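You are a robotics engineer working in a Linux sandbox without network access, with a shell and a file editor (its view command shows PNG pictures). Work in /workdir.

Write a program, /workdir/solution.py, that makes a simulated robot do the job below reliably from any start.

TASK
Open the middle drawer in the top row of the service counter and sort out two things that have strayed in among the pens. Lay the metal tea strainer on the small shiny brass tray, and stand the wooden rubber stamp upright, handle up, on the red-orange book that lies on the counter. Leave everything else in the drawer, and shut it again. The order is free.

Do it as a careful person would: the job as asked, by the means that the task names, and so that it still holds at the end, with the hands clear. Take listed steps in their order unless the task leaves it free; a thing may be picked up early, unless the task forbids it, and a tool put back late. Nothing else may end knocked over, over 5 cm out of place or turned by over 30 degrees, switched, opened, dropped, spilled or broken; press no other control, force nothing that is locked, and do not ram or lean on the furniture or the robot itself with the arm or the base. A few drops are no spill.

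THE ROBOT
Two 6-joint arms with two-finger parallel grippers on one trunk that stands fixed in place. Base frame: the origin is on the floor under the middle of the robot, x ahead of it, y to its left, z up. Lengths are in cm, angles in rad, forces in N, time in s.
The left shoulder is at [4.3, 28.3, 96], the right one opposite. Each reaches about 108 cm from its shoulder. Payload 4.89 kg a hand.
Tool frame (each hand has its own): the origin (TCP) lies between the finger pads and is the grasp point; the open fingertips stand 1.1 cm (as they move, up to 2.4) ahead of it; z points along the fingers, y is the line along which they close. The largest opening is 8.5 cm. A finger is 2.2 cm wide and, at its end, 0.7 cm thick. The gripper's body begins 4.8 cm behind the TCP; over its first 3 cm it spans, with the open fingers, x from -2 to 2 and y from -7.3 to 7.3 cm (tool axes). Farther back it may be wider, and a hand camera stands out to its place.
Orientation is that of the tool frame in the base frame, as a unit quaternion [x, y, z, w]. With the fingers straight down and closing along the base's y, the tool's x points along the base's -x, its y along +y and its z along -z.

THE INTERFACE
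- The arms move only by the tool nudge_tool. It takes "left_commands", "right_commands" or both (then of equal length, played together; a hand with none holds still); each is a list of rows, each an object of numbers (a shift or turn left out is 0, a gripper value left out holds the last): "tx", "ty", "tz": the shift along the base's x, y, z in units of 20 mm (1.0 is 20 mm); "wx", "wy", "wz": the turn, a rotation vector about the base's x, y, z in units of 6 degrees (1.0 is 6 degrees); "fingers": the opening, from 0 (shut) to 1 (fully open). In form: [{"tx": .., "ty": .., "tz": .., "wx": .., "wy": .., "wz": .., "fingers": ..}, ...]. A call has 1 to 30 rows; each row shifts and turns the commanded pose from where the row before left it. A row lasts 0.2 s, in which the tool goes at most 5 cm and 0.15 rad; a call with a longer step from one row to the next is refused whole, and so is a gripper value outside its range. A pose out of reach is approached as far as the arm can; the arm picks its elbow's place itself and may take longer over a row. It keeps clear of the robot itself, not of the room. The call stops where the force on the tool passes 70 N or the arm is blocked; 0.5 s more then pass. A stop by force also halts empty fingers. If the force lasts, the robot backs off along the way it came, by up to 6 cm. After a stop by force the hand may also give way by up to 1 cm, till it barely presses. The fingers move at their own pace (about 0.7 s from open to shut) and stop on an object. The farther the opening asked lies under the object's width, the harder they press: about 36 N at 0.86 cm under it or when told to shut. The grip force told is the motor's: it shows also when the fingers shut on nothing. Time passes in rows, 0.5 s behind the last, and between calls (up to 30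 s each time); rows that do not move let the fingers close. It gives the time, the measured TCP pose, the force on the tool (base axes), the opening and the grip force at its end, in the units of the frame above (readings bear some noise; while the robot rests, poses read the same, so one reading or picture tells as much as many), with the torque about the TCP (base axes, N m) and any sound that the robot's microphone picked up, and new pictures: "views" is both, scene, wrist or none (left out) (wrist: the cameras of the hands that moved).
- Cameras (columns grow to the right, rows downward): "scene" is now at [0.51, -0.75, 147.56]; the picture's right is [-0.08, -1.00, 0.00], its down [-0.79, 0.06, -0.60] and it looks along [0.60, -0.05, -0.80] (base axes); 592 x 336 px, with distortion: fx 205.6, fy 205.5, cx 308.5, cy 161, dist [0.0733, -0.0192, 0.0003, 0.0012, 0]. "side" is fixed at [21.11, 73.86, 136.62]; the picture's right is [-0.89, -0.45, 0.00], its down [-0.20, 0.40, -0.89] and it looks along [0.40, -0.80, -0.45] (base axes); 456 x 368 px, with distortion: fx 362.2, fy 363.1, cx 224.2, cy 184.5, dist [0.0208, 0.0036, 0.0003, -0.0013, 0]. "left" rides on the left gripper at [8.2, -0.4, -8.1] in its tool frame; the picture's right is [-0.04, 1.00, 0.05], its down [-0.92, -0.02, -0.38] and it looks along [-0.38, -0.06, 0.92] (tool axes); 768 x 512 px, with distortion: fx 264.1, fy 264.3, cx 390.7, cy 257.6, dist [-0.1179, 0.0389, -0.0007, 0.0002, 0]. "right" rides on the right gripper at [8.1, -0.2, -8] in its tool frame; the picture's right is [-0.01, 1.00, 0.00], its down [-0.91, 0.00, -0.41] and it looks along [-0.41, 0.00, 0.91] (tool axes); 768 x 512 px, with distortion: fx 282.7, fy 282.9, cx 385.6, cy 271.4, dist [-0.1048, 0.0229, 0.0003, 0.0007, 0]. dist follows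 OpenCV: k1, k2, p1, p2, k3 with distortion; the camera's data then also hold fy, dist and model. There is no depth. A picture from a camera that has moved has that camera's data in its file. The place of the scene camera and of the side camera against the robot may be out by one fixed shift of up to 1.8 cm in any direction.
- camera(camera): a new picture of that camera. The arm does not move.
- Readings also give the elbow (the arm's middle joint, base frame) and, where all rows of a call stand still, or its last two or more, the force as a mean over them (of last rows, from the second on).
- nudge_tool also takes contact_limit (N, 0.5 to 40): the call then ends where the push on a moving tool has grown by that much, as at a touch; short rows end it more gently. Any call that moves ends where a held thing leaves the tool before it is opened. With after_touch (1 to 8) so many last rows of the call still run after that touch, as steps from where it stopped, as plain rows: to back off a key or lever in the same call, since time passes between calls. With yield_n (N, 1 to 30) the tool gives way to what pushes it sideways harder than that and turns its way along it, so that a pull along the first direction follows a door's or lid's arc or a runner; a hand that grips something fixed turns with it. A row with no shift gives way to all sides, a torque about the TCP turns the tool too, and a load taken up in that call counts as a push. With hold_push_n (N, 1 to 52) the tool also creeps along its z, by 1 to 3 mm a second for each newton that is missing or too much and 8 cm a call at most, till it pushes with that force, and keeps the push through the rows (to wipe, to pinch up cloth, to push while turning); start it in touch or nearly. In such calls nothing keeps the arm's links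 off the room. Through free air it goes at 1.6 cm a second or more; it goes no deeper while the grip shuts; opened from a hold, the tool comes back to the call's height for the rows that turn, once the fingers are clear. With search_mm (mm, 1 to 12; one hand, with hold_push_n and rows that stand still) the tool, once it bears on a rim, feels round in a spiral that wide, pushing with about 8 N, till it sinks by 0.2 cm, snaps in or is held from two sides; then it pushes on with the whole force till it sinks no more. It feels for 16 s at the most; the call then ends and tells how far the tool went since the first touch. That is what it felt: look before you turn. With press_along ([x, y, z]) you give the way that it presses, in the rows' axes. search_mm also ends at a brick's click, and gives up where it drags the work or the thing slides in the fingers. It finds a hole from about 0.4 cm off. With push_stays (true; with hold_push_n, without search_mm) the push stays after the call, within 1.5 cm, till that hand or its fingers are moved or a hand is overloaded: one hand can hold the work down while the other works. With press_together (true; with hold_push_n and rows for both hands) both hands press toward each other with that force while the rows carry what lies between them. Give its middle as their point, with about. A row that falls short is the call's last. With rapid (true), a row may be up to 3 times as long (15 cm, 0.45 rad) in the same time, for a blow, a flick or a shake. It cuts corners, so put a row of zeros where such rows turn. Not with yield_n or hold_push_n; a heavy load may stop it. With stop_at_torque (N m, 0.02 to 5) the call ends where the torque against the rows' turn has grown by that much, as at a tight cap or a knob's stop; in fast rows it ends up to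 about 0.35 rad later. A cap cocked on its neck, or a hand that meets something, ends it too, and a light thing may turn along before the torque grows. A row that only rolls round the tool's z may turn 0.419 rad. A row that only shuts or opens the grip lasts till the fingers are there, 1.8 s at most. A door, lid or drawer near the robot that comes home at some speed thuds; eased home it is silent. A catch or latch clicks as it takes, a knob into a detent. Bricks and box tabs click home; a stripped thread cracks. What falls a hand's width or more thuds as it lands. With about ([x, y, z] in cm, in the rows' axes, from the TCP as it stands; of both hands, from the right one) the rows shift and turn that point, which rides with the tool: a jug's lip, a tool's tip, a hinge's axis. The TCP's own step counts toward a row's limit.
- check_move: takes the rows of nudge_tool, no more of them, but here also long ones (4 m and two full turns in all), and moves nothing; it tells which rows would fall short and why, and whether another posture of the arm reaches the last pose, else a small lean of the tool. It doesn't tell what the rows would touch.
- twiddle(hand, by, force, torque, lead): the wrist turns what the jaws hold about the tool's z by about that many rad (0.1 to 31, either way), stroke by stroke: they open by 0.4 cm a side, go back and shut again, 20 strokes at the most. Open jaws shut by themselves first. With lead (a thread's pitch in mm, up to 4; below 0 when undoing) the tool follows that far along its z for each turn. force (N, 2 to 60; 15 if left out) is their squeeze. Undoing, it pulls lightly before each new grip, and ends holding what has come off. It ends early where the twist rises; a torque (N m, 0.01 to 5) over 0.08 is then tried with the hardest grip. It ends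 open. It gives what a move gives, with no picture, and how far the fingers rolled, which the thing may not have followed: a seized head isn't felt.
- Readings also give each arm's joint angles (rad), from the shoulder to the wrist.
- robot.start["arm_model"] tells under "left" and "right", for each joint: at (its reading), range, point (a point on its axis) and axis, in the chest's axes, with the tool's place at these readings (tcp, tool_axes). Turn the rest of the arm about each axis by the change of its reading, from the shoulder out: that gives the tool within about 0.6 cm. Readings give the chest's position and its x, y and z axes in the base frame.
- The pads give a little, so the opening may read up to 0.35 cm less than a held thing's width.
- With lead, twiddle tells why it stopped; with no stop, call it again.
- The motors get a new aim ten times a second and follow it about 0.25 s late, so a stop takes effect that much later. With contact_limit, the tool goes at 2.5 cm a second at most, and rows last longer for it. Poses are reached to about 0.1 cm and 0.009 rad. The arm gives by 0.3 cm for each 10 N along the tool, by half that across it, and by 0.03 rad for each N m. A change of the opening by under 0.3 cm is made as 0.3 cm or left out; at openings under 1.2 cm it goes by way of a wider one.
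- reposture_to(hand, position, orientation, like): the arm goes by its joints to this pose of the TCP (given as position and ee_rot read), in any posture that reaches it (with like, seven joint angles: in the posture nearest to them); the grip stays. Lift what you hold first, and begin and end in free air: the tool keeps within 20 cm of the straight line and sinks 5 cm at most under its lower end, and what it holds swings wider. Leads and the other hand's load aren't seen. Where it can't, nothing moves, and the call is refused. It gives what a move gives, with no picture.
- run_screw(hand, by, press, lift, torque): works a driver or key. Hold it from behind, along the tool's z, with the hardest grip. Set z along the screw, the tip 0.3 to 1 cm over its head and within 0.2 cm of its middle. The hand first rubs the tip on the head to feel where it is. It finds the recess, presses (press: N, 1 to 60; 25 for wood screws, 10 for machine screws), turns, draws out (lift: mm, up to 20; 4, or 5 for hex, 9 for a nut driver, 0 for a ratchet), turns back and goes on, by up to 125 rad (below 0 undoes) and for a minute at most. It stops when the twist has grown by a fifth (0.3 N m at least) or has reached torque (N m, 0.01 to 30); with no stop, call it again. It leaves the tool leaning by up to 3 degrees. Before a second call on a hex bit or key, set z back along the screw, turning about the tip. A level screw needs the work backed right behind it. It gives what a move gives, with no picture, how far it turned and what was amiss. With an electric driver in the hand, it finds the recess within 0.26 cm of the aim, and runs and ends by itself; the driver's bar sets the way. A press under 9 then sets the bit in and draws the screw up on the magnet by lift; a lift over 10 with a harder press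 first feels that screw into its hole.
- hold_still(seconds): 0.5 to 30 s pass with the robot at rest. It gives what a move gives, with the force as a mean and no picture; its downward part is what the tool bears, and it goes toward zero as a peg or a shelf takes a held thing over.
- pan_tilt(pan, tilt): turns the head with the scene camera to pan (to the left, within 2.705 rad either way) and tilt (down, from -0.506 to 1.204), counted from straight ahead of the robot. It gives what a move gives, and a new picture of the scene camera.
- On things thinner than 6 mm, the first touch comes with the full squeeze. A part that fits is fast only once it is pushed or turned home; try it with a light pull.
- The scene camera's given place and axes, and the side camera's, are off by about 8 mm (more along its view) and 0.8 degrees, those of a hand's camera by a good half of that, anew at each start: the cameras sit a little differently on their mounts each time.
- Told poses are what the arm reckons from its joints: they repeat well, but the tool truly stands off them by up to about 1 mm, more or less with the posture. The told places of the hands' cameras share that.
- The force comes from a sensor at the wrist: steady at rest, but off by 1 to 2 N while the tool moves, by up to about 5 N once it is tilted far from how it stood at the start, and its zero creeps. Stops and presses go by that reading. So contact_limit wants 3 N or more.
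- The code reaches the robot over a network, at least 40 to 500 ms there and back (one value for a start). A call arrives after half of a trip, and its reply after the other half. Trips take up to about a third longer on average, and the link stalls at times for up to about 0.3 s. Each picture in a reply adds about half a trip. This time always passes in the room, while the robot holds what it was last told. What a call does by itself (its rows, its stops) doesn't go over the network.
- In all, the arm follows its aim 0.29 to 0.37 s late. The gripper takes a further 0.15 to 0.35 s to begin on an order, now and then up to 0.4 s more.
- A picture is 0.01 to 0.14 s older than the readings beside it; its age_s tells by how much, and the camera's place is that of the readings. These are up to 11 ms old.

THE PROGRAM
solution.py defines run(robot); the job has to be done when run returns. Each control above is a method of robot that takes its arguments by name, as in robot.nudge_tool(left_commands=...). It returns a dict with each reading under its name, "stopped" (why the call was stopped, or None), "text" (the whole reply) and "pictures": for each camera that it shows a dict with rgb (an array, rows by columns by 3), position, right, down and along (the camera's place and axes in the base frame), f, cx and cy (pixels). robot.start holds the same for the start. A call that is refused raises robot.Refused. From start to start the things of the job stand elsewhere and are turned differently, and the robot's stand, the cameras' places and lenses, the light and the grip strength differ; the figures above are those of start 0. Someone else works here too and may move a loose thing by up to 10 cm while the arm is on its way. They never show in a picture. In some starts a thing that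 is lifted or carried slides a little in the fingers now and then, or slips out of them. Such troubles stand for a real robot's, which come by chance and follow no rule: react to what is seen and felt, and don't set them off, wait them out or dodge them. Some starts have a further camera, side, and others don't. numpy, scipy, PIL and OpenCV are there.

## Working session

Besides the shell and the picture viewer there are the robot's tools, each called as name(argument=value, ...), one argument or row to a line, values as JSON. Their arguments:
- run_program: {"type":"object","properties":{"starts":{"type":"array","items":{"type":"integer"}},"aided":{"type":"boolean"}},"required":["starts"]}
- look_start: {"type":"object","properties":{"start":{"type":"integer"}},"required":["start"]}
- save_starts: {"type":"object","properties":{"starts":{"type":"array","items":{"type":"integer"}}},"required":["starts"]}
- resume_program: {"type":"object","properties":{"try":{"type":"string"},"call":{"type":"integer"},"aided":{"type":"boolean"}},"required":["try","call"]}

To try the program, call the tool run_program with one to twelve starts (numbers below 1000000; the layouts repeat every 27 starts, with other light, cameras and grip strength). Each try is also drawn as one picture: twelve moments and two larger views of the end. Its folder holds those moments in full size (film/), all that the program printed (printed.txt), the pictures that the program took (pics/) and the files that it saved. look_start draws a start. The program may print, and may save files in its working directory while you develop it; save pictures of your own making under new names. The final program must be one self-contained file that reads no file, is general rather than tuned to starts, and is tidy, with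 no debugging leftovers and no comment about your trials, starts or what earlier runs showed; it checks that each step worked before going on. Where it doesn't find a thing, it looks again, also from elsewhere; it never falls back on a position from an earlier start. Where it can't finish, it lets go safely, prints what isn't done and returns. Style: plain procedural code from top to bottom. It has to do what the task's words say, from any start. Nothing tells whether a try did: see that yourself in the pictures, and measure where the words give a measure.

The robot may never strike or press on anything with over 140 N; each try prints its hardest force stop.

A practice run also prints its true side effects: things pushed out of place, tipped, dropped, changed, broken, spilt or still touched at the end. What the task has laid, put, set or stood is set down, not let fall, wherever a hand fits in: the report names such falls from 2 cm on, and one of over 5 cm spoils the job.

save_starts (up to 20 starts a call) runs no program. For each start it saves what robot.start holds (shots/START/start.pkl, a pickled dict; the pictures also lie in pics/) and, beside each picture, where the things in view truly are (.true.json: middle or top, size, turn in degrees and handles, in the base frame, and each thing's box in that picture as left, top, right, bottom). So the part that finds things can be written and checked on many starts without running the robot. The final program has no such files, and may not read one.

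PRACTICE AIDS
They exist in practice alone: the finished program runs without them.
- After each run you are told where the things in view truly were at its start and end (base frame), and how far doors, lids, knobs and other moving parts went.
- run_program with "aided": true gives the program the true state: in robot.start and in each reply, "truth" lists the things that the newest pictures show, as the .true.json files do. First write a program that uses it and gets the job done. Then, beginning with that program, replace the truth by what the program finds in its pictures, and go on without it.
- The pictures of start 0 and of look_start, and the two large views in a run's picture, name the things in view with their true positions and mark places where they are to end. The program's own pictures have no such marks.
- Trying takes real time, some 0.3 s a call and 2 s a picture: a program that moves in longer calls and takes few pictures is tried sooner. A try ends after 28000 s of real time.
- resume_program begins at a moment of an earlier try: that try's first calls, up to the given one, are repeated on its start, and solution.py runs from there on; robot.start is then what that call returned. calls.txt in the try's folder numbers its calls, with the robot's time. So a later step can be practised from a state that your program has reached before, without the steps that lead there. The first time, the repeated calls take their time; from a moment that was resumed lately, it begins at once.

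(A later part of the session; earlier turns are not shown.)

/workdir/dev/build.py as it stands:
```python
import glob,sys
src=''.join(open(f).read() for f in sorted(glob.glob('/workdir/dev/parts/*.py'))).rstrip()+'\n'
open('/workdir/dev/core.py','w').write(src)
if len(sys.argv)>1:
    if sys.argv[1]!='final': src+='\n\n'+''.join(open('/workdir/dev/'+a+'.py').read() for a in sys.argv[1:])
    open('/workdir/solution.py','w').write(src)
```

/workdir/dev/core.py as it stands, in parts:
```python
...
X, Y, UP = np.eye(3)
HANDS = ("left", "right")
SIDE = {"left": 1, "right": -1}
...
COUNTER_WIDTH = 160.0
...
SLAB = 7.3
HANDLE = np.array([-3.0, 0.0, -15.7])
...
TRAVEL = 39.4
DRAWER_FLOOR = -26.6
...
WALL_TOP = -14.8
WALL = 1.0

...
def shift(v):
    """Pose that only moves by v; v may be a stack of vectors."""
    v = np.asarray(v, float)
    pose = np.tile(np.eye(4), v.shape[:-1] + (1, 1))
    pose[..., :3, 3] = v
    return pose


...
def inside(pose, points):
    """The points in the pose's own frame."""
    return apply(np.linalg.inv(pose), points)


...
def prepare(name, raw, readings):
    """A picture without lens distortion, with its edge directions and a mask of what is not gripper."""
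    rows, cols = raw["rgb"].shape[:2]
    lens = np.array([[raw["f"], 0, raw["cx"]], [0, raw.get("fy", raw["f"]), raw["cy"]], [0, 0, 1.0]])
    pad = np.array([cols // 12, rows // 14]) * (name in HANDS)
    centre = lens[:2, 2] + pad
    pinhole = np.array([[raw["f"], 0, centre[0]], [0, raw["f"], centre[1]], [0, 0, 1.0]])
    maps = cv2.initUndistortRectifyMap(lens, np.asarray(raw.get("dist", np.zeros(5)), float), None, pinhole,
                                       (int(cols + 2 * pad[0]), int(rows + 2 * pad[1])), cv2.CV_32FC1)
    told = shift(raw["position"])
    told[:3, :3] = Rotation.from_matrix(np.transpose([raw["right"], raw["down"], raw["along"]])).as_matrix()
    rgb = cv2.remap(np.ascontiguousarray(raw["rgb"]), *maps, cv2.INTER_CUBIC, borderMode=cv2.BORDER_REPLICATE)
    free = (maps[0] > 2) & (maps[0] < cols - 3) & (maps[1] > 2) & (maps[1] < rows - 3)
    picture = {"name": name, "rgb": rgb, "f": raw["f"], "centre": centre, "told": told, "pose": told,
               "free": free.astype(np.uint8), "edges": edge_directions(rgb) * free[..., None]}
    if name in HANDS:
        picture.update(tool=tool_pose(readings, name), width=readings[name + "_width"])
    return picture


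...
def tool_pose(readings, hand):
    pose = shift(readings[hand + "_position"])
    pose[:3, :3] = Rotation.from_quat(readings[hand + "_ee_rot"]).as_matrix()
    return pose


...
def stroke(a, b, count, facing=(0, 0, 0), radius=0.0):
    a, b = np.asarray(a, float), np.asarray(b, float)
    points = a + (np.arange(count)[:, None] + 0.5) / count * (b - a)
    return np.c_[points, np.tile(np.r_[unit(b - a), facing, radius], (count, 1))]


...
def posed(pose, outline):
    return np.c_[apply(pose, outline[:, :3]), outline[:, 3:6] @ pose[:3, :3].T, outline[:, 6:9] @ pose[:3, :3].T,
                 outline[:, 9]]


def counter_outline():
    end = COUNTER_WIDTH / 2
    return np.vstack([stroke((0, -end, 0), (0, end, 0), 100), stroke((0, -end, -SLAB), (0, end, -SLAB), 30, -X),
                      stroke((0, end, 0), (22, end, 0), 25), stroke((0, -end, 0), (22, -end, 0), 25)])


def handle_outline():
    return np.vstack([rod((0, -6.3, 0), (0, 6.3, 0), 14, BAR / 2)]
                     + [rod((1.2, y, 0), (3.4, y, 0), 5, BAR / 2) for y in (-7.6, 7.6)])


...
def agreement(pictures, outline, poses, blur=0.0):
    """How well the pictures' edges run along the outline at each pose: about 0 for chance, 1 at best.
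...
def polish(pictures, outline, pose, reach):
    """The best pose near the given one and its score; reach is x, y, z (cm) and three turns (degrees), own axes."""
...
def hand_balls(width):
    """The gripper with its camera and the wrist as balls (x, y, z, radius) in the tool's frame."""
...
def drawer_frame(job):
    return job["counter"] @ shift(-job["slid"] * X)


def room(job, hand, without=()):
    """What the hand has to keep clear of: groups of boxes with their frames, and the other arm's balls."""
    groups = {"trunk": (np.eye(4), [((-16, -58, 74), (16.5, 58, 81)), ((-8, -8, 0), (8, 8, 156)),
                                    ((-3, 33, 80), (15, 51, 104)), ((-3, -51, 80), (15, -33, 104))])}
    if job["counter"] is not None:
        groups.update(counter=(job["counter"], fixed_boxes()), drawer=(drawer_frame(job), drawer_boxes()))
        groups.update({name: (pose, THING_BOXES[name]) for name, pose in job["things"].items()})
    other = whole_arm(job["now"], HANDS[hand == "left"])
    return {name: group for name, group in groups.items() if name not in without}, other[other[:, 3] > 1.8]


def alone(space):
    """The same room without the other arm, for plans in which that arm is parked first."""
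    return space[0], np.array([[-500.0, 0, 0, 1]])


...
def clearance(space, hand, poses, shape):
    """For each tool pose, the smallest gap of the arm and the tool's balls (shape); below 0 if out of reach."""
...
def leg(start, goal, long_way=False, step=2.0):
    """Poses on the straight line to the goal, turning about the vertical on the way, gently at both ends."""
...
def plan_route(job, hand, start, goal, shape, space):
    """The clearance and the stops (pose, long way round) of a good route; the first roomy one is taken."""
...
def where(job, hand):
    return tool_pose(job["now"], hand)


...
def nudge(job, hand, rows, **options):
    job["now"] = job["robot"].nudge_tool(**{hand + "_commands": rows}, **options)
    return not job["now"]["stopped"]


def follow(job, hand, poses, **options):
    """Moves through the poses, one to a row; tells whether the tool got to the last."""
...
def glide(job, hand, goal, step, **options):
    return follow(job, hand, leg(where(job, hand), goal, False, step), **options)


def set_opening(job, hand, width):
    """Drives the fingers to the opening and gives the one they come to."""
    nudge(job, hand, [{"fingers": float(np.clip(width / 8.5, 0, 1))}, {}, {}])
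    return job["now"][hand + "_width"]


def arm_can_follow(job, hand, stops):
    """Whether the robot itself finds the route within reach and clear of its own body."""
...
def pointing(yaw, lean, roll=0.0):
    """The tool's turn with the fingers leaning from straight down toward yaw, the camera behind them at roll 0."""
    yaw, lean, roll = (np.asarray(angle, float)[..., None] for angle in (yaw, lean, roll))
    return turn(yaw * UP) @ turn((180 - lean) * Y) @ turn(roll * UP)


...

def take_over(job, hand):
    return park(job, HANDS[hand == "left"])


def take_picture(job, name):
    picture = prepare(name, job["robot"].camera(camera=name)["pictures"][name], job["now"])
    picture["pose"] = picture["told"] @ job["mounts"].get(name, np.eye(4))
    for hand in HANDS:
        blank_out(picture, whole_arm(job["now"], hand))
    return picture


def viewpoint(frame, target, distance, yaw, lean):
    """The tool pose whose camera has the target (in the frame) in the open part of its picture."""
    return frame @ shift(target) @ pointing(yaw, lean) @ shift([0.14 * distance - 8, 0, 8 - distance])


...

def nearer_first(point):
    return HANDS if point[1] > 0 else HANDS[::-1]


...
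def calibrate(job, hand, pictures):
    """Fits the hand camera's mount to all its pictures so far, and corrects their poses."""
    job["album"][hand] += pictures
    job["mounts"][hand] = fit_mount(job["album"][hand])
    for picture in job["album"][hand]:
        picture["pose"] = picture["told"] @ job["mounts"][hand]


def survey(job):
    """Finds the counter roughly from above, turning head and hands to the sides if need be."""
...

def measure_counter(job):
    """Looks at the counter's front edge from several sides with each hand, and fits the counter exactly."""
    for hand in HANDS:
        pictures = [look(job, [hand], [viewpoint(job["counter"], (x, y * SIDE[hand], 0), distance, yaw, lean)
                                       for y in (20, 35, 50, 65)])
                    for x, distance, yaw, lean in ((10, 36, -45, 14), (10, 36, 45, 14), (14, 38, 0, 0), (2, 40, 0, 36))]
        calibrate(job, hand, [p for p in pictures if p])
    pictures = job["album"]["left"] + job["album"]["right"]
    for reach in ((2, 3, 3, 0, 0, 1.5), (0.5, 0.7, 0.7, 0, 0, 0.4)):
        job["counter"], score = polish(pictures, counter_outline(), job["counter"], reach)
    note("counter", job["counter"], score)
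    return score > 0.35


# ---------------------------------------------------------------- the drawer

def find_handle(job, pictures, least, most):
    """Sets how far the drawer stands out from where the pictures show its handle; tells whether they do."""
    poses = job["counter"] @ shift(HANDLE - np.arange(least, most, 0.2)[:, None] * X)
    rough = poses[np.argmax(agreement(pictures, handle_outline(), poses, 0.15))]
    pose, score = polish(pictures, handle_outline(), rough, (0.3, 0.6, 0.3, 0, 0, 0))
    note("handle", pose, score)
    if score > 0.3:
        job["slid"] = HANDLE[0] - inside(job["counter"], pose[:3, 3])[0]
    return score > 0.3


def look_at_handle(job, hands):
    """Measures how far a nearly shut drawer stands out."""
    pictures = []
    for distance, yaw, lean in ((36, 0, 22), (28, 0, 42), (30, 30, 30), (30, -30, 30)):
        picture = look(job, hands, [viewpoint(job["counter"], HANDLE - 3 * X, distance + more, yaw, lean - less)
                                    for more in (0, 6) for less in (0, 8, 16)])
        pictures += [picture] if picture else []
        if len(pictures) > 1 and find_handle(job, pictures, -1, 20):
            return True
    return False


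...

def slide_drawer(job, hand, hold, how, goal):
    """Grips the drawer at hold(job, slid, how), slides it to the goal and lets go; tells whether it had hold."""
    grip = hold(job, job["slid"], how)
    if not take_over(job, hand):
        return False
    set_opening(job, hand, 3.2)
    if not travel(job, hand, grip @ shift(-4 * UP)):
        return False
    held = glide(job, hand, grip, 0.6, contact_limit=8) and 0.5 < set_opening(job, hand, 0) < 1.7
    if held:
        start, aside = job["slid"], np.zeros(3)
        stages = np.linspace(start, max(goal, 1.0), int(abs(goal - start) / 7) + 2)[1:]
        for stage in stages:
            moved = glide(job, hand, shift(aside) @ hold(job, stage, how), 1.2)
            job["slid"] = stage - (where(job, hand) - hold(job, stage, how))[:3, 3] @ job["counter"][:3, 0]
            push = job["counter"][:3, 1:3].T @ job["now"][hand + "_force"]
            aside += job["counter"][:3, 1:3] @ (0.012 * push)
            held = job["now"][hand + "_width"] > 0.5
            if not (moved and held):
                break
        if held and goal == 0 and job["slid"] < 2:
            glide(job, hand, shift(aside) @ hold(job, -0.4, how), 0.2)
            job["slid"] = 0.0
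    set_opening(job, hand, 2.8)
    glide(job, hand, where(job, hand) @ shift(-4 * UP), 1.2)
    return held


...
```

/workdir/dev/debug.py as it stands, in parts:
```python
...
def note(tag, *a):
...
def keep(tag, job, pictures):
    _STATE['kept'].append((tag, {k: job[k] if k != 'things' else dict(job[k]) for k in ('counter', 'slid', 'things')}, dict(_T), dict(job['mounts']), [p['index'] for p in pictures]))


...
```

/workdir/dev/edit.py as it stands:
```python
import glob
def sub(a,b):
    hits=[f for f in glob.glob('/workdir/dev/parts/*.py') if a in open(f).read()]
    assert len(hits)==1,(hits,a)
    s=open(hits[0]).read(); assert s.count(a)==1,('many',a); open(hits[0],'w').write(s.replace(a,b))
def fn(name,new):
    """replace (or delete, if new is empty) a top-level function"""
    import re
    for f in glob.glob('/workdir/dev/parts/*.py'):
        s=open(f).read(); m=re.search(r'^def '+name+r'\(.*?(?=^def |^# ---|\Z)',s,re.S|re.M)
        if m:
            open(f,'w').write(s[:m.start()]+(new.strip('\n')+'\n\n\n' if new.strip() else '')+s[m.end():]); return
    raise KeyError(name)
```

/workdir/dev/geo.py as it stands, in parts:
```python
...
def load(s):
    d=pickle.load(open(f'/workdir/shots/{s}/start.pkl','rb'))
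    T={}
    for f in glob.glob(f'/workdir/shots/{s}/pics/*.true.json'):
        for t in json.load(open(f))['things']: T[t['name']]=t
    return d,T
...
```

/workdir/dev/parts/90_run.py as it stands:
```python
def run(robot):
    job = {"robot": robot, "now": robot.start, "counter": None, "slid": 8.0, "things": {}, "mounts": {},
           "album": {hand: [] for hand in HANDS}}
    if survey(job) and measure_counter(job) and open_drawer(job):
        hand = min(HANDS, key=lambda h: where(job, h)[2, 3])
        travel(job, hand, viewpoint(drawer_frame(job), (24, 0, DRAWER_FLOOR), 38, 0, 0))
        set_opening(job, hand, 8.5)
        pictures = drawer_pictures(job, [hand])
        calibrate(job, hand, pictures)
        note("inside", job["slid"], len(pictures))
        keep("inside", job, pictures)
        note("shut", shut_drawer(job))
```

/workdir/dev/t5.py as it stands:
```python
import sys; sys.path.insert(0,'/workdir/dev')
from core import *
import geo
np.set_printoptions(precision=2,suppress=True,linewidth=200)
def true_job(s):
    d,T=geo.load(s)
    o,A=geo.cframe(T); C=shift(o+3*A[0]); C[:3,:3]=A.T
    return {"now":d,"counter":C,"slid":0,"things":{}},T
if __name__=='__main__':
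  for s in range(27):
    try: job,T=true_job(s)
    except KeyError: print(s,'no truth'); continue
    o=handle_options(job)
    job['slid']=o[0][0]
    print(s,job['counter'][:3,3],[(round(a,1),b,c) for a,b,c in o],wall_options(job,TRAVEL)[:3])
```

View /workdir/dev/m0.png

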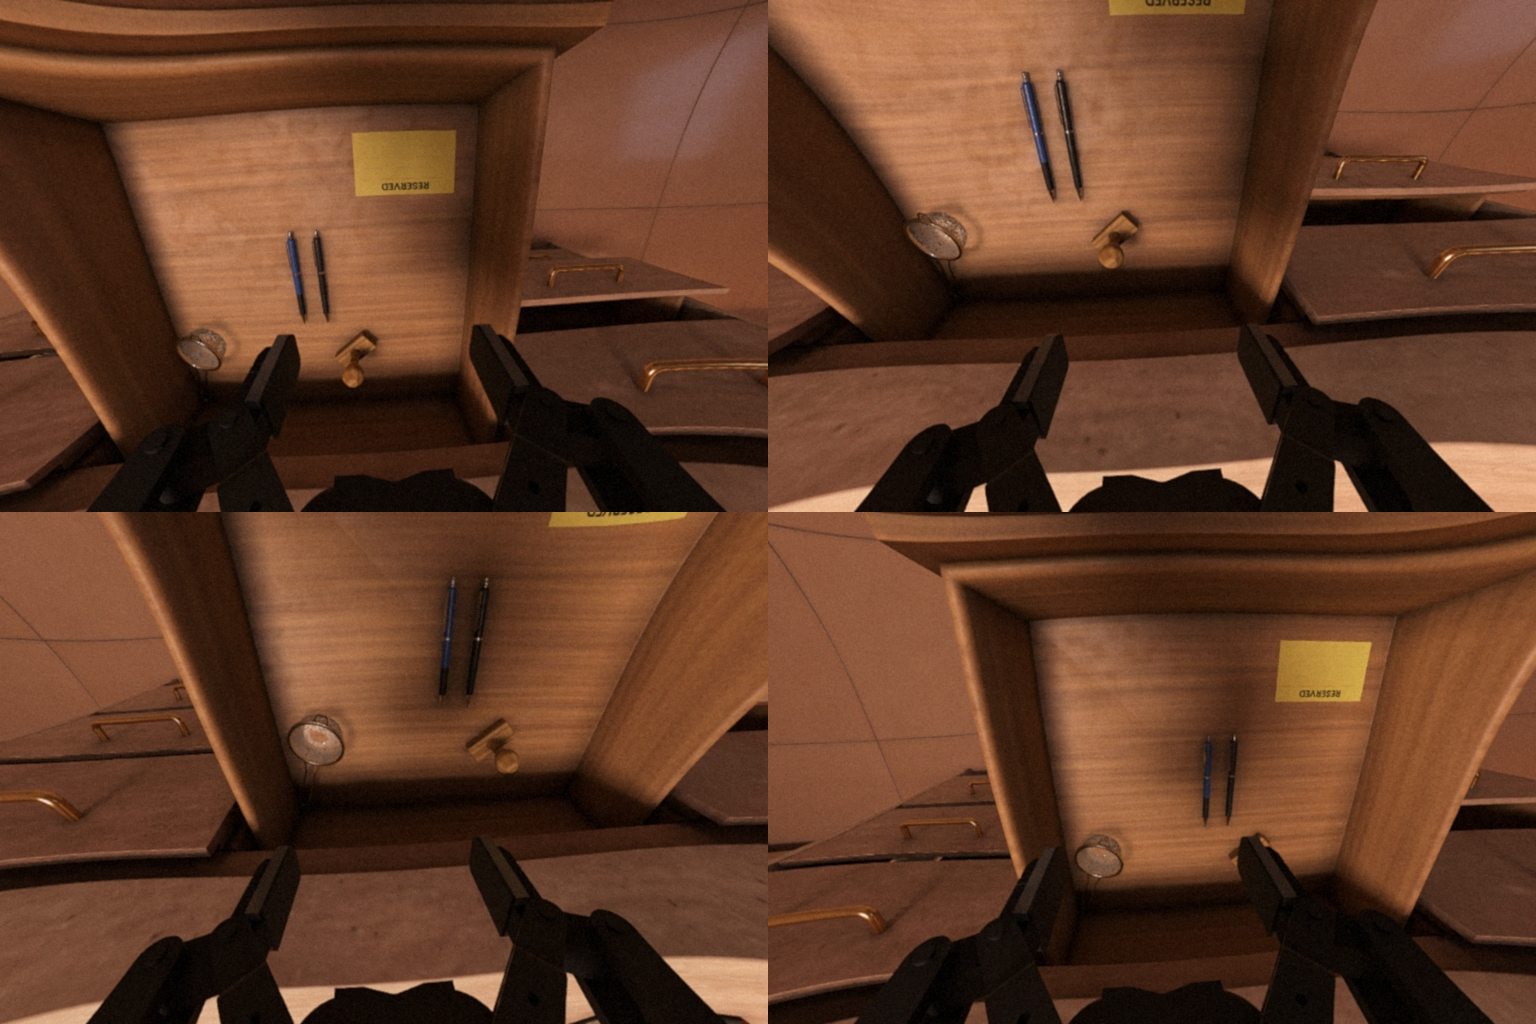

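```bash
cd /workdir/dev && python3 - <<'E'
from edit import *
sub("WALL = 1.0","WALL = 1.2")
sub("((-8, -8, 0), (8, 8, 156))","((-7, -7, 0), (7, 7, 156))")
fn('handle_options','''
def slide_options(job, goal):
    """Ways to slide the drawer toward the goal (hand, hold, how, how far out it gets), the best first."""
    slids = np.linspace(job["slid"], goal, int(abs(goal - job["slid"]) / 0.5) + 2)
    holds = [(handle_hold, roll) for roll in (90, -90)]
    holds += [(wall_hold, spot) for spot in itertools.product((8, 11, 15, 19), (1, -1), (0, 15))]
    options = []
    for hand, (hold, how) in itertools.product(HANDS, holds):
        space = alone(room(job, hand, ("drawer",)))
        poses = hold(job, slids, how)
        gaps = np.minimum(*(clearance(space, hand, poses @ shift(-back * UP), hand_balls(3.2)) for back in (0, 4)))
        count = np.argmax(np.append(gaps, 0) < 1)
        if count > 1:
            gain = abs(slids[count - 1] - job["slid"]) + 0.1 * min(gaps[:count].min(), 4)
            options.append((gain + 0.5 * (hand == job["hand"]), hand, hold, how, slids[count - 1]))
    return [option[1:] for option in sorted(options, key=lambda option: -option[0])]
''')
fn('wall_options','')
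fn('slide_drawer','''
def slide_once(job, hand, hold, how, goal):
    """Grips the drawer at hold(job, slid, how), slides it to the goal and lets go; tells whether it got there."""
    grip = hold(job, job["slid"], how)
    if not take_over(job, hand):
        return False
    set_opening(job, hand, 3.2)
    if not travel(job, hand, grip @ shift(-4 * UP)):
        return False
    if glide(job, hand, grip, 0.6, contact_limit=8) and 0.5 < set_opening(job, hand, 0) < 1.8:
        stages = np.linspace(job["slid"], max(goal, 1.5), int(abs(goal - job["slid"]) / 7) + 2)[1:]
        for stage in list(stages) + [-0.7] * (goal == 0):
            options = {"contact_limit": 16} if stage < 0 else {}
            moved = glide(job, hand, hold(job, stage, how), 0.3 if options else 1.2, **options)
            if job["now"][hand + "_width"] < 0.5:
                break
            job["slid"] = max(0, stage - (where(job, hand) - hold(job, stage, how))[:3, 3] @ job["counter"][:3, 0])
            if not moved:
                break
    set_opening(job, hand, 2.8)
    glide(job, hand, where(job, hand) @ shift(-4 * UP), 1.2)
    return abs(job["slid"] - goal) < 1


def slide_drawer(job, goal):
    """Slides the drawer to the goal: by its handle, and by its side where the handle is too near the robot."""
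    failed = []
    for _ in range(7):
        if job["slid"] < 18 and not look_at_handle(job):
            return False
        if abs(job["slid"] - goal) < (1.5 if goal else 0.7):
            return True
        options = [option for option in slide_options(job, goal) if option[:3] not in failed]
        note("options", [(o[0], o[1].__name__, o[2], o[3]) for o in options[:3]])
        if not options:
            break
        if not slide_once(job, *options[0]):
            failed.append(options[0][:3])
    return False
''')
fn('open_drawer','');fn('shut_drawer','')
fn('find_handle','''
def find_handle(job, pictures):
    """Sets how far the drawer stands out from where the pictures show its handle; tells whether they do."""
    poses = job["counter"] @ shift(HANDLE - np.arange(-1, 24, 0.2)[:, None] * X)
    rough = poses[np.argmax(agreement(pictures, handle_outline(), poses, 0.15))]
    pose, score = polish(pictures, handle_outline(), rough, (0.3, 0.3, 0.1, 0, 0, 0))
    note("handle", pose, score)
    keep("handle", job, pictures)
    if score > 0.25:
        job["slid"] = HANDLE[0] - inside(job["counter"], pose[:3, 3])[0]
    return score > 0.25
''')
fn('look_at_handle','''
def look_at_handle(job):
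    """Measures how far a nearly shut drawer stands out."""
    pictures = []
    for distance, yaw, lean in ((36, 0, 22), (28, 0, 42), (30, 30, 30), (30, -30, 30)):
        pictures += look(job, busy_first(job), [viewpoint(job["counter"], HANDLE - 3 * X, distance + more, yaw, lean - less)
                                                for more in (0, 6) for less in (0, 8, 16)])
        if len(pictures) > 1 and find_handle(job, pictures):
            return True
    return False
''')
fn('drawer_pictures','''
def drawer_pictures(job):
    """Pictures that cover the open drawer's floor."""
    pictures = []
    for x, y, lean in ((18, 9, 2), (34, 9, 16), (34, -9, 16), (18, -9, 2)):
        pictures += look(job, busy_first(job), [viewpoint(drawer_frame(job), (x, y, DRAWER_FLOOR), 31 + more, 0, lean + extra)
                                                for more in (0, 8) for extra in (0, 10, -10, -20)])
    return pictures
''')
fn('look','''
def look(job, hands, viewpoints, load=None):
    """A list with one picture from the first of the viewpoints that one of the hands can get to, or an empty one."""
    for hand, goal in itertools.product(hands, viewpoints):
        if clearance(alone(room(job, hand)), hand, goal[None], tool_balls(job, hand, load))[0] > 2:
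            if take_over(job, hand) and travel(job, hand, goal, load):
                return [take_picture(job, hand)]
    return []
''')
fn('nearer_first','''
def busy_first(job):
    return sorted(HANDS, key=lambda hand: hand != job["hand"])
''')
fn('take_over','''
def take_over(job, hand):
    """Makes this the hand that works, and parks the other out of its way."""
    other = HANDS[hand == "left"]
    goal = shift([40, 52 * SIDE[other], 124]) @ pointing(0, 10)
    if np.linalg.norm(where(job, other)[:3, 3] - goal[:3, 3]) > 2 and not travel(job, other, goal):
        return False
    job["hand"] = hand
    return True
''')
fn('park','')
fn('travel','''
def tool_balls(job, hand, load):
    shape = hand_balls(job["now"][hand + "_width"])
    return shape if load is None else np.vstack([shape, load])


def travel(job, hand, goal, load=None):
    """Goes to the goal by a clear route, with the balls of a load; doesn't move if there is none."""
    gap, stops = plan_route(job, hand, where(job, hand), goal, tool_balls(job, hand, load), room(job, hand))
    if gap < 0.2 or (stops and not arm_can_follow(job, hand, stops)):
        note("no route", hand, gap, goal)
        return False
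    step = 4.5 if gap > 1.5 and load is None else 2.5
    return all(follow(job, hand, leg(where(job, hand), *stop, step)) for stop in stops)
''')
fn('measure_counter','''
def measure_counter(job):
    """Looks at the counter's front edge from several sides with each hand, and fits the counter exactly."""
    for hand in HANDS:
        pictures = []
        for x, distance, yaw, lean in ((10, 36, -45, 14), (10, 36, 45, 14), (14, 38, 0, 0), (2, 40, 0, 36)):
            pictures += look(job, [hand], [viewpoint(job["counter"], (x, y * SIDE[hand], 0), distance, yaw, lean)
                                           for y in (20, 35, 50, 65)])
        calibrate(job, hand, pictures)
    pictures = job["album"]["left"] + job["album"]["right"]
    for reach in ((2, 3, 3, 0, 0, 1.5), (0.5, 0.7, 0.7, 0, 0, 0.4)):
        job["counter"], score = polish(pictures, counter_outline(), job["counter"], reach)
    note("counter", job["counter"], score)
    keep("counter", job, pictures)
    return score > 0.35
''')
sub('''    end = COUNTER_WIDTH / 2
    return np.vstack([stroke((0, -end, 0), (0, end, 0), 100), stroke((0, -end, -SLAB), (0, end, -SLAB), 30, -X),
                      stroke((0, end, 0), (22, end, 0), 25), stroke((0, -end, 0), (22, -end, 0), 25)])
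''','''    end = COUNTER_WIDTH / 2
    return posed(shift([0.5, 0, 0.22]), np.vstack([stroke((0, -end, 0), (0, end, 0), 100), stroke((0, -end, -SLAB), (0, end, -SLAB), 30, -X),
                      stroke((0, end, 0), (22, end, 0), 25), stroke((0, -end, 0), (22, -end, 0), 25)]))
''')
open('parts/90_run.py','w').write('''def run(robot):
    job = {"robot": robot, "now": robot.start, "hand": "right", "counter": None, "slid": 8.0, "things": {},
           "mounts": {}, "album": {hand: [] for hand in HANDS}}
    if survey(job) and measure_counter(job):
        note("open", slide_drawer(job, TRAVEL), job["slid"])
        hand = job["hand"]
        travel(job, hand, viewpoint(drawer_frame(job), (24, 0, DRAWER_FLOOR), 38, 0, 5))
        set_opening(job, hand, 8.5)
        pictures = drawer_pictures(job)
        calibrate(job, hand, [p for p in pictures if p["name"] == hand])
        note("inside", job["slid"], len(pictures))
        keep("inside", job, pictures)
        note("shut", slide_drawer(job, 0))
''')
E
python3 build.py debug; cat > t5b.py <<'E'
from t5 import *
import time
for s in range(27):
    job,T=true_job(s); job['hand']='right'; out=[]; t=time.time()
    for goal in (TRAVEL,0):
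        for i in range(4):
            if abs(job['slid']-goal)<1: break
            o=slide_options(job,goal)
            if not o: out.append('NONE'); break
            o=o[0]; out.append('%s %s %s %.1f'%(o[0],o[1].__name__[:4],o[2],o[3])); job['slid']=o[3]
    print(s,out,round(time.time()-t,1))
E
python3 t5b.py
```

```text
0 ['left hand 90 36.9', 'right wall (8, -1, 0) 39.4', 'right wall (8, -1, 15) 23.9', 'right hand 90 0.0'] 0.7
1 ['right hand 90 29.4', 'left wall (8, 1, 0) 39.4', 'left wall (8, 1, 0) 24.4', 'right hand 90 0.0'] 0.7
2 ['right hand 90 28.4', 'right wall (8, -1, 0) 39.4', 'right wall (8, -1, 0) 24.4', 'right hand 90 0.0'] 0.7
3 ['left hand 90 27.9', 'right wall (8, -1, 0) 39.4', 'right wall (8, -1, 0) 24.4', 'right hand 90 0.0'] 0.7
4 ['right hand 90 35.9', 'right wall (8, -1, 0) 39.4', 'right wall (8, -1, 15) 23.9', 'right hand 90 0.0'] 0.6
5 ['right hand 90 33.4', 'right wall (11, -1, 0) 39.4', 'right wall (8, -1, 0) 24.4', 'right hand 90 0.0'] 0.6
6 ['left hand 90 33.9', 'right wall (8, -1, 0) 39.4', 'right wall (8, -1, 15) 23.9', 'right hand 90 0.0'] 0.5
7 ['right hand 90 36.4', 'right wall (8, -1, 0) 39.4', 'right wall (8, -1, 15) 23.9', 'right hand 90 0.0'] 0.6
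8 ['right hand 90 30.9', 'right wall (8, 1, 0) 39.4', 'right wall (8, 1, 15) 23.9', 'right hand 90 0.0'] 0.5
9 ['right hand 90 36.9', 'right wall (8, -1, 0) 39.4', 'right wall (8, -1, 15) 23.9', 'right hand 90 0.0'] 0.6
10 ['left hand 90 36.9', 'right wall (11, -1, 0) 39.4', 'right wall (8, -1, 0) 24.4', 'right hand -90 0.0'] 0.5
11 ['right hand 90 36.9', 'right wall (11, -1, 0) 39.4', 'right wall (8, 1, 0) 24.4', 'right hand 90 0.0'] 0.6
12 ['right hand 90 31.9', 'right wall (8, -1, 0) 39.4', 'right wall (8, -1, 0) 24.4', 'right hand 90 0.0'] 0.7
13 ['right hand 90 33.4', 'right wall (8, -1, 0) 39.4', 'right wall (8, -1, 0) 24.4', 'right hand 90 0.0'] 0.7
14 ['left hand 90 34.4', 'right wall (8, -1, 0) 39.4', 'right wall (8, -1, 15) 23.9', 'right hand 90 0.0'] 0.7
15 ['right hand 90 35.9', 'right wall (15, 1, 0) 39.4', 'right wall (8, 1, 0) 24.4', 'right hand 90 0.0'] 0.7
16 ['right hand 90 28.9', 'right wall (8, -1, 0) 39.4', 'right wall (8, -1, 0) 24.4', 'right hand 90 0.0'] 0.8
17 ['right hand 90 36.4', 'right wall (8, -1, 0) 39.4', 'right wall (8, -1, 0) 24.4', 'right hand 90 0.0'] 0.8
18 ['left hand 90 33.9', 'right wall (8, -1, 0) 39.4', 'right wall (8, -1, 15) 23.9', 'right hand 90 0.0'] 0.8
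19 ['right hand 90 27.9', 'left wall (8, 1, 0) 39.4', 'left wall (8, 1, 0) 24.4', 'right hand 90 0.0'] 1.1
20 ['right hand 90 36.9', 'right wall (8, -1, 0) 39.4', 'right wall (8, -1, 0) 24.4', 'right hand 90 0.0'] 0.8
21 ['left hand 90 30.9', 'right wall (8, -1, 0) 39.4', 'right wall (8, -1, 0) 24.4', 'right hand 90 0.0'] 0.8
22 ['right hand 90 37.9', 'right wall (8, -1, 0) 39.4', 'right wall (8, -1, 0) 24.4', 'right hand 90 0.0'] 0.7
23 ['left hand 90 32.4', 'right wall (8, -1, 0) 39.4', 'right wall (8, -1, 0) 24.4', 'right hand 90 0.0'] 0.8
24 ['right hand 90 34.4', 'right wall (11, -1, 0) 39.4', 'right wall (8, -1, 0) 24.4', 'right hand 90 0.0'] 0.8
25 ['right hand 90 31.4', 'right wall (15, 1, 0) 39.4', 'left wall (8, 1, 15) 23.9', 'right hand 90 0.0'] 0.7
26 ['right hand 90 36.4', 'right wall (8, -1, 0) 39.4', 'right wall (8, -1, 15) 23.9', 'right hand 90 0.0'] 0.7
```

run_program(
  starts=[1,2,3,19],
  aided=true,
)

```text
start 1: the program ran to its end; ended at 78 s after 47 calls; force stops 0; side effects: drawer is still touched; picture: runs/008_start1/film.png
truly, at the start (base frame, cm): middle top drawer middle [80.3, -12.1, 61.7], slid to 0.0 (shut 0.0, open 40.0); book middle [89.0, 5.8, 85.7], turned -110.0 degrees; brass tray top [79.5, -30.4, 85.0], turned 37.0 degrees; brass tray middle [79.5, -30.4, 85.3], turned 37.0 degrees; cover of slow sundays middle [89.0, 5.7, 87.0], turned to -0.0 degrees (shut 0.0, open 178.0)
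truly, at the end (base frame, cm): middle top drawer middle [80.2, -12.1, 61.7], slid to 0.11 (shut 0.0, open 40.0); book middle [89.0, 5.8, 85.7], turned -110.0 degrees; brass tray top [79.5, -30.4, 85.0], turned 37.0 degrees; paper slip middle [72.1, 2.4, 58.0], its own corners [[68.7, 9.0, 58.0], [68.0, -3.7, 58.0], [75.5, -4.1, 58.0], [76.2, 8.5, 58.0]], 100% lying open; brass tray middle [79.5, -30.4, 85.3], turned 37.0 degrees; cap middle [68.8, 23.2, 65.7], turned -93.0 degrees; scent bottle middle [68.8, 23.2, 62.1], turned -93.0 degrees; middle second drawer middle [80.2, -12.1, 40.2], slid to 0.0 (shut 0.0, open 40.0); scent bottle middle [76.8, 22.7, 62.1], turned -93.0 degrees; cover of slow sundays middle [89.0, 5.7, 87.0], turned to -0.0 degrees (shut 0.0, open 178.0)
truly, parts that move: middle top drawer slides from 0 (shut) to 400 (open) mm: 0 at the start, 0 to 1.1 on the way, 1.1 at the end; cover of slow sundays turns from 0 (shut) to 178 (open) degrees: -0 at the start, -0 to -0 on the way, -0 at the end; middle second drawer slides from 0 (shut) to 400 (open) mm: 0 at the start, 0 to 0 on the way, 0 at the end

start 2: the program ran to its end; ended at 57 s after 47 calls; force stops 0; side effects: drawer is still touched; picture: runs/008_start2/film.png
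truly, at the start (base frame, cm): middle top drawer middle [82.8, 7.1, 61.5], slid to 0.0 (shut 0.0, open 40.0); book middle [88.3, 28.5, 85.5], turned -76.0 degrees; brass tray top [82.9, -24.0, 84.7], turned 67.0 degrees; cover of slow sundays middle [88.4, 28.3, 86.8], turned to -0.0 degrees (shut 0.0, open 178.0); brass tray middle [82.9, -24.0, 85.0], turned 67.0 degrees
truly, at the end (base frame, cm): middle top drawer middle [82.7, 7.1, 61.5], slid to 0.14 (shut 0.0, open 40.0); book middle [88.3, 28.5, 85.5], turned -76.0 degrees; brass tray top [82.9, -24.0, 84.7], turned 67.0 degrees; paper slip middle [72.2, 20.0, 57.8], its own corners [[67.7, 25.8, 57.8], [69.2, 13.2, 57.8], [76.8, 14.1, 57.8], [75.3, 26.7, 57.8]], 100% lying open; duster middle [64.7, 5.0, 39.0], turned -83.0 degrees; middle second drawer middle [75.4, 6.2, 40.0], slid to 7.36 (shut 0.0, open 40.0); wax tin lid middle [75.8, -4.8, 38.0], turned -83.0 degrees; cap middle [67.6, 38.5, 65.4], turned -109.0 degrees; polish tin lid middle [73.2, 17.0, 38.0], turned -83.0 degrees; wax tin middle [75.8, -4.8, 36.9], turned -83.0 degrees; polish tin middle [73.2, 17.0, 36.9], turned -83.0 degrees; brass tray middle [82.9, -24.0, 85.0], turned 67.0 degrees; cover of slow sundays middle [88.4, 28.3, 86.8], turned to -0.0 degrees (shut 0.0, open 178.0)
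truly, parts that move: middle top drawer slides from 0 (shut) to 400 (open) mm: 0 at the start, 0 to 1.4 on the way, 1.4 at the end; cover of slow sundays turns from 0 (shut) to 178 (open) degrees: -0 at the start, -0 to -0 on the way, -0 at the end; towel warmer switch turns from 0 (shut) to 44 (open) degrees: 0 at the start, 0 to 0 on the way, 0 at the end; middle second drawer slides from 0 (shut) to 400 (open) mm: 73.6 at the start, 73.6 to 73.6 on the way, 73.6 at the end

start 3: the program ran to its end; ended at 65 s after 49 calls; force stops 0; side effects: drawer is still touched; picture: runs/008_start3/film.png
truly, at the start (base frame, cm): middle top drawer middle [81.3, 3.7, 61.6], slid to 0.0 (shut 0.0, open 40.0); book middle [87.3, 22.6, 85.6], turned -98.0 degrees; brass tray top [77.3, -5.3, 84.8], turned 116.0 degrees; brass tray middle [77.3, -5.3, 85.1], turned 116.0 degrees; cover of slow sundays middle [87.2, 22.4, 86.9], turned to -0.0 degrees (shut 0.0, open 178.0)
truly, at the end (base frame, cm): middle top drawer middle [81.3, 3.7, 61.6], slid to 0.0 (shut 0.0, open 40.0); book middle [87.3, 22.6, 85.6], turned -98.0 degrees; tea strainer middle [76.6, -10.0, 60.2], turned 110.0 degrees; brass tray top [77.3, -5.3, 84.8], turned 116.0 degrees; paper slip middle [71.9, 17.3, 57.9], its own corners [[67.8, 23.5, 57.9], [68.3, 10.8, 57.8], [75.9, 11.1, 57.9], [75.4, 23.8, 57.8]], 100% lying open; brass tray middle [77.3, -5.3, 85.1], turned 116.0 degrees; duster middle [70.0, 0.6, 39.1], turned -91.0 degrees; middle second drawer middle [81.2, 3.7, 40.1], slid to 0.0 (shut 0.0, open 40.0); cover of slow sundays middle [87.2, 22.4, 86.9], turned to -0.0 degrees (shut 0.0, open 178.0); scent bottle middle [69.9, 40.7, 61.9], turned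 -41.0 degrees
truly, parts that move: middle top drawer slides from 0 (shut) to 400 (open) mm: 0 at the start, 0 to 0 on the way, 0 at the end; cover of slow sundays turns from 0 (shut) to 178 (open) degrees: -0 at the start, -0 to -0 on the way, -0 at the end; middle second drawer slides from 0 (shut) to 400 (open) mm: 0 at the start, 0 to 0 on the way, 0 at the end

start 19: the program ran to its end; ended at 66 s after 47 calls; force stops 0; side effects: drawer is still touched; picture: runs/008_start19/film.png
truly, at the start (base frame, cm): middle top drawer middle [74.0, -10.3, 62.2], slid to 4.67 (shut 0.0, open 40.0); rubber stamp middle [64.2, -13.0, 62.3], turned 37.0 degrees; book middle [89.8, 9.7, 86.2], turned -100.0 degrees; tea strainer middle [79.9, -23.0, 60.8], turned 59.0 degrees; brass tray top [78.9, -44.5, 85.4], turned 105.0 degrees; cover of slow sundays middle [89.8, 9.5, 87.5], turned to -0.0 degrees (shut 0.0, open 178.0); brass tray middle [78.9, -44.5, 85.7], turned 105.0 degrees
truly, at the end (base frame, cm): middle top drawer middle [74.0, -10.3, 62.2], slid to 4.69 (shut 0.0, open 40.0); rubber stamp middle [64.2, -13.0, 62.3], turned 37.0 degrees; book middle [89.8, 9.7, 86.2], turned -100.0 degrees; tea strainer middle [80.0, -23.1, 60.8], turned 59.0 degrees; brass tray top [78.9, -44.5, 85.4], turned 105.0 degrees; pen middle [68.4, -8.1, 59.0], turned -7.0 degrees; pen middle [68.8, -4.6, 59.0], turned -7.0 degrees; paper slip middle [66.8, 4.7, 58.5], its own corners [[63.8, 11.4, 58.5], [62.3, -1.2, 58.5], [69.9, -2.1, 58.5], [71.3, 10.5, 58.5]], 100% lying open; middle second drawer middle [78.6, -10.8, 40.7], slid to 0.0 (shut 0.0, open 40.0)
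truly, parts that move: middle top drawer slides from 0 (shut) to 400 (open) mm: 46.7 at the start, 46.7 to 46.9 on the way, 46.9 at the end; cover of slow sundays turns from 0 (shut) to 178 (open) degrees: -0 at the start, -0 to -0 on the way, -0 at the end; middle second drawer slides from 0 (shut) to 400 (open) mm: 0 at the start, 0 to 0 on the way, 0 at the end
```

```bash
cd /workdir && tail -22 runs/008_start1/printed.txt | cut -c1-200; grep -a NOTE runs/008_*/printed.txt | cut -c1-200; ls -la runs/008_start1; df -h . | tail -1
```

```text
NOTE 42 options ((right handle_hold 90 29.47) (right handle_hold -90 29.47) (left handle_hold 90 11.59)) 
  call 43 68.2 right 3 [44.06, -10.04, 86.46] F [-1.8, 1.4, -3.0] w 3.2 
  call 45 72.6 right 14 [54.34, -10.5, 72.66] F [-2.1, 1.8, -2.1] w 3.2 
  call 46 75.6 right 9 [56.84, -10.69, 69.51] F [-2.4, 1.5, -1.8] w 3.2 
  call 47 77.9 right 3 [56.84, -10.68, 69.59] F [-2.0, -0.9, 3.7] w 1.16 
CRASH Traceback (most recent call last):
  File "solution.py", line 931, in run
    _run(_Spy(robot))
    ~~~~^^^^^^^^^^^^^
  File "solution.py", line 828, in run
    note("open", slide_drawer(job, TRAVEL), job["slid"])
                 ~~~~~~~~~~~~^^^^^^^^^^^^^
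  File "solution.py", line 810, in slide_drawer
    if not slide_once(job, *options[0]):
           ~~~~~~~~~~^^^^^^^^^^^^^^^^^^
  File "solution.py", line 785, in slide_once
    for stage in list(stages) + [-0.7] * (goal == 0):
                                ~~~~~~~^~~~~~~~~~~~~
TypeError: can't multiply sequence by non-int of type 'numpy.bool'

cpu 5.3
                                                                                                                                                                                                        
runs/008_start1/printed.txt:NOTE 8 survey <[ 59.65 -11.16  85.  ] yaw -2.9 tilt 0.0> 0.62 0.39  ERR <[-0.74 -0.23  0.4 ] yaw 0.3 tilt 0.0>
runs/008_start1/printed.txt:NOTE 36 counter <[ 60.43 -10.92  84.55] yaw -3.2 tilt 0.0> 0.73  ERR <[ 0.03  0.05 -0.05] yaw 0.0 tilt 0.0>
runs/008_start1/printed.txt:NOTE 42 handle <[ 57.3  -10.29  68.93] yaw -3.2 tilt 0.0> 0.60  ERR [-0.1   0.51  0.03]
runs/008_start1/printed.txt:NOTE 42 options ((right handle_hold 90 29.47) (right handle_hold -90 29.47) (left handle_hold 90 11.59)) 
runs/008_start19/printed.txt:NOTE 8 survey <[58.16 -8.37 85.  ] yaw -6.5 tilt 0.0> 0.59 0.43  ERR <[-0.66  0.05 -0.  ] yaw 0.3 tilt 0.0>
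runs/008_start19/printed.txt:NOTE 36 counter <[58.86 -8.47 85.  ] yaw -6.7 tilt 0.0> 0.79  ERR <[ 0.04  0.03 -0.  ] yaw 0.1 tilt 0.0>
runs/008_start19/printed.txt:NOTE 42 handle <[51.22 -7.07 69.29] yaw -6.7 tilt 0.0> 0.57  ERR [ 0.02  0.53 -0.01]
runs/008_start19/printed.txt:NOTE 42 options ((right handle_hold 90 28.01) (right handle_hold -90 28.01) (left handle_hold 90 20.09)) 
runs/008_start2/printed.txt:NOTE 8 survey <[62.13  4.76 85.  ] yaw 6.9 tilt 0.0> 0.51 0.31  ERR <[-0.84  0.1   0.7 ] yaw 0.1 tilt 0.0>
runs/008_start2/printed.txt:NOTE 36 counter <[63.16  3.91 84.01] yaw 6.9 tilt 0.0> 0.75  ERR <[ 0.08 -0.86 -0.29] yaw 0.1 tilt 0.0>
runs/008_start2/printed.txt:NOTE 42 handle <[60.05  3.93 68.49] yaw 6.9 tilt 0.0> 0.55  ERR [ 0.05 -0.47 -0.11]
runs/008_start2/printed.txt:NOTE 42 options ((right handle_hold 90 29.45) (right handle_hold -90 29.45) (left handle_hold 90 27.96)) 
runs/008_start3/printed.txt:NOTE 8 survey <[60.33  2.96 85.  ] yaw 2.0 tilt 0.0> 0.59 0.35  ERR <[-0.96  0.08  0.6 ] yaw -0.2 tilt 0.0>
runs/008_start3/printed.txt:NOTE 36 counter <[61.4   2.69 84.28] yaw 2.3 tilt 0.0> 0.76  ERR <[ 0.09 -0.23 -0.12] yaw 0.1 tilt 0.0>
runs/008_start3/printed.txt:NOTE 42 handle <[58.53  2.13 68.4 ] yaw 2.3 tilt 0.0> 0.53  ERR [ 0.23 -0.67 -0.3 ]
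runs/008_start3/printed.txt:NOTE 42 options ((left handle_hold 90 27.55) (left handle_hold -90 27.55) (right handle_hold 90 25.57)) 
total 19428
drwxr-xr-x  4 agent agent     4096 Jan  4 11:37 .
drwxr-xr-x 15 agent agent     4096 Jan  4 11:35 ..
-rw-r--r--  1 agent agent      920 Jan  1  1970 calls.txt
drwxr-xr-x  2 agent agent     4096 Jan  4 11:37 film
-rw-r--r--  1 agent agent  1489268 Jan  1  1970 film.png
-rw-r--r--  1 agent agent 18327794 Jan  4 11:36 log.pkl
drwxr-xr-x  2 agent agent     4096 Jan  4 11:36 pics
-rw-r--r--  1 agent agent     5520 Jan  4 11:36 printed.txt
-rw-r--r--  1 agent agent    44103 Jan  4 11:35 solution.py
/dev/vda        252G  1.9G   80G   3% /
```

```bash
cd /workdir/dev && python3 - <<'E'
from edit import *
sub("for stage in list(stages) + [-0.7] * (goal == 0):","for stage in stages if goal else [*stages, -0.7]:")
E
cat > mock.py <<'E'
"""offline crash test: kinematic robot that replays the nearest logged picture"""
import os,sys,pickle,numpy as np
os.environ['OFFLINE']='1'
from scipy.spatial.transform import Rotation as R
class Mock:
    class Refused(Exception): pass
    def __init__(s,f):
        s.start,s.log,_=pickle.load(open(f,'rb')); s.now={k:v for k,v in s.start.items() if k not in('pictures','truth')}
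        s.shut=[r for n,kw,r in s.log if n=='nudge_tool' and r and any(v[0].get('fingers',1)==0 for k,v in kw.items() if k.endswith('commands'))]
    def rep(s,**k):
        s.now=dict(s.now,stopped=None,text=''); return dict(s.now,**k)
    def nudge_tool(s,**kw):
        s.now=dict(s.now)
        for h in('left','right'):
            rows=kw.get(h+'_commands',[])
            assert len(rows)<=30
            for r in rows:
                t=np.array([r.get(k,0) for k in('tx','ty','tz')])*2; w=np.radians([6*r.get(k,0) for k in('wx','wy','wz')])
                assert np.linalg.norm(t)<=5 and np.linalg.norm(w)<=.15,(t,w)
                s.now[h+'_position']=list(np.round(s.now[h+'_position']+t,3).tolist()); s.now[h+'_ee_rot']=list((R.from_rotvec(w)*R.from_quat(s.now[h+'_ee_rot'])).as_quat())
                if 'fingers' in r:
                    s.now[h+'_width']=r['fingers']*8.53
                    if r['fingers']==0:
                        s.now[h+'_width']=min(s.shut,key=lambda q:np.linalg.norm(np.subtract(q[h+'_position'],s.now[h+'_position'])))[h+'_width'] if s.shut else 1.16
                s.now['time_s']=round(s.now['time_s']+.2,1)
        return s.rep()
    def check_move(s,**kw): return {'text':''}
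    def pan_tilt(s,**kw): return s.rep()
    def hold_still(s,**kw): return s.rep()
    def camera(s,camera):
        c=[r for n,kw,r in s.log if n=='camera' and kw['camera']==camera]
        if camera!='scene':
            M=R.from_quat(s.now[camera+'_ee_rot']).as_matrix(); p=s.now[camera+'_position']+M@[8,0,-8]; a=M@[-.4,0,.91]
            c.sort(key=lambda r:np.linalg.norm(r['pictures'][camera]['position']-p)+20*np.linalg.norm(r['pictures'][camera]['along']-a))
        return c[0]
if __name__=='__main__':
    sys.path.insert(0,'/workdir'); import solution
    solution.run(Mock(sys.argv[1]+'/log.pkl'))
E
python3 build.py debug; python3 mock.py ../runs/008_start19 | grep -v "  call" | cut -c1-200
```

```text
NOTE 8 survey <[58.27 -8.31 85.  ] yaw -6.4 tilt 0.0> 0.60 0.41  ERR <[-0.56  0.13 -0.  ] yaw 0.4 tilt 0.0>
NOTE 36 counter <[58.85 -8.51 85.03] yaw -6.7 tilt 0.0> 0.78  ERR <[ 0.04 -0.01  0.03] yaw 0.1 tilt 0.0>
NOTE 42 handle <[51.05 -8.   69.39] yaw -6.7 tilt 0.0> 0.55  ERR [-0.15 -0.4   0.09]
NOTE 42 options ((right handle_hold 90 28.04) (right handle_hold -90 28.04) (left handle_hold 90 20.13)) 
NOTE 53 options ((left wall_hold (8 1 0) 39.40) (left wall_hold (11 1 0) 39.40) (left wall_hold (11 1 15) 39.40)) 
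NOTE 63 options ((left wall_hold (11 1 0) 39.40) (left wall_hold (11 1 15) 39.40) (left wall_hold (8 1 15) 36.93)) 
NOTE 70 options ((left wall_hold (11 1 15) 39.40) (left wall_hold (8 1 15) 36.93) (right wall_hold (11 1 0) 34.46)) 
NOTE 77 options ((left wall_hold (8 1 15) 36.93) (right wall_hold (11 1 0) 34.46) (right wall_hold (11 -1 0) 33.97)) 
NOTE 84 options ((right wall_hold (11 1 0) 34.46) (right wall_hold (11 -1 0) 33.97) (right wall_hold (8 1 0) 31.50)) 
NOTE 94 options ((left wall_hold (15 1 15) 39.40) (left wall_hold (15 1 0) 39.40) (right wall_hold (15 1 0) 38.41)) 
NOTE 104 open False 34.46 
NOTE 119 inside 34.46 4 
NOTE 119 options ((left wall_hold (8 1 15) 23.97) (left wall_hold (8 1 0) 24.47) (left wall_hold (11 1 15) 26.97)) 
NOTE 126 options ((left wall_hold (8 1 0) 24.47) (left wall_hold (11 1 15) 26.97) (left wall_hold (11 1 0) 27.47)) 
NOTE 133 options ((left wall_hold (11 1 15) 26.97) (left wall_hold (11 1 0) 27.47) (right wall_hold (11 1 0) 27.47)) 
NOTE 140 options ((left wall_hold (11 1 0) 27.47) (right wall_hold (11 1 0) 27.47) (left wall_hold (15 1 15) 30.96)) 
NOTE 147 options ((right wall_hold (11 1 0) 27.47) (left wall_hold (15 1 15) 30.96) (left wall_hold (15 1 0) 31.46)) 
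NOTE 158 options ((right handle_hold 90 0.00) (right handle_hold -90 0.00) (right wall_hold (8 1 0) 24.47)) 
NOTE 178 handle <[51.05 -8.   69.39] yaw -6.7 tilt 0.0> 0.55  ERR [-0.15 -0.4   0.09]
NOTE 178 options ((right handle_hold 90 0.00) (right handle_hold -90 0.00) (left handle_hold 90 0.00)) 
NOTE 187 shut False 
cpu 8.1
```

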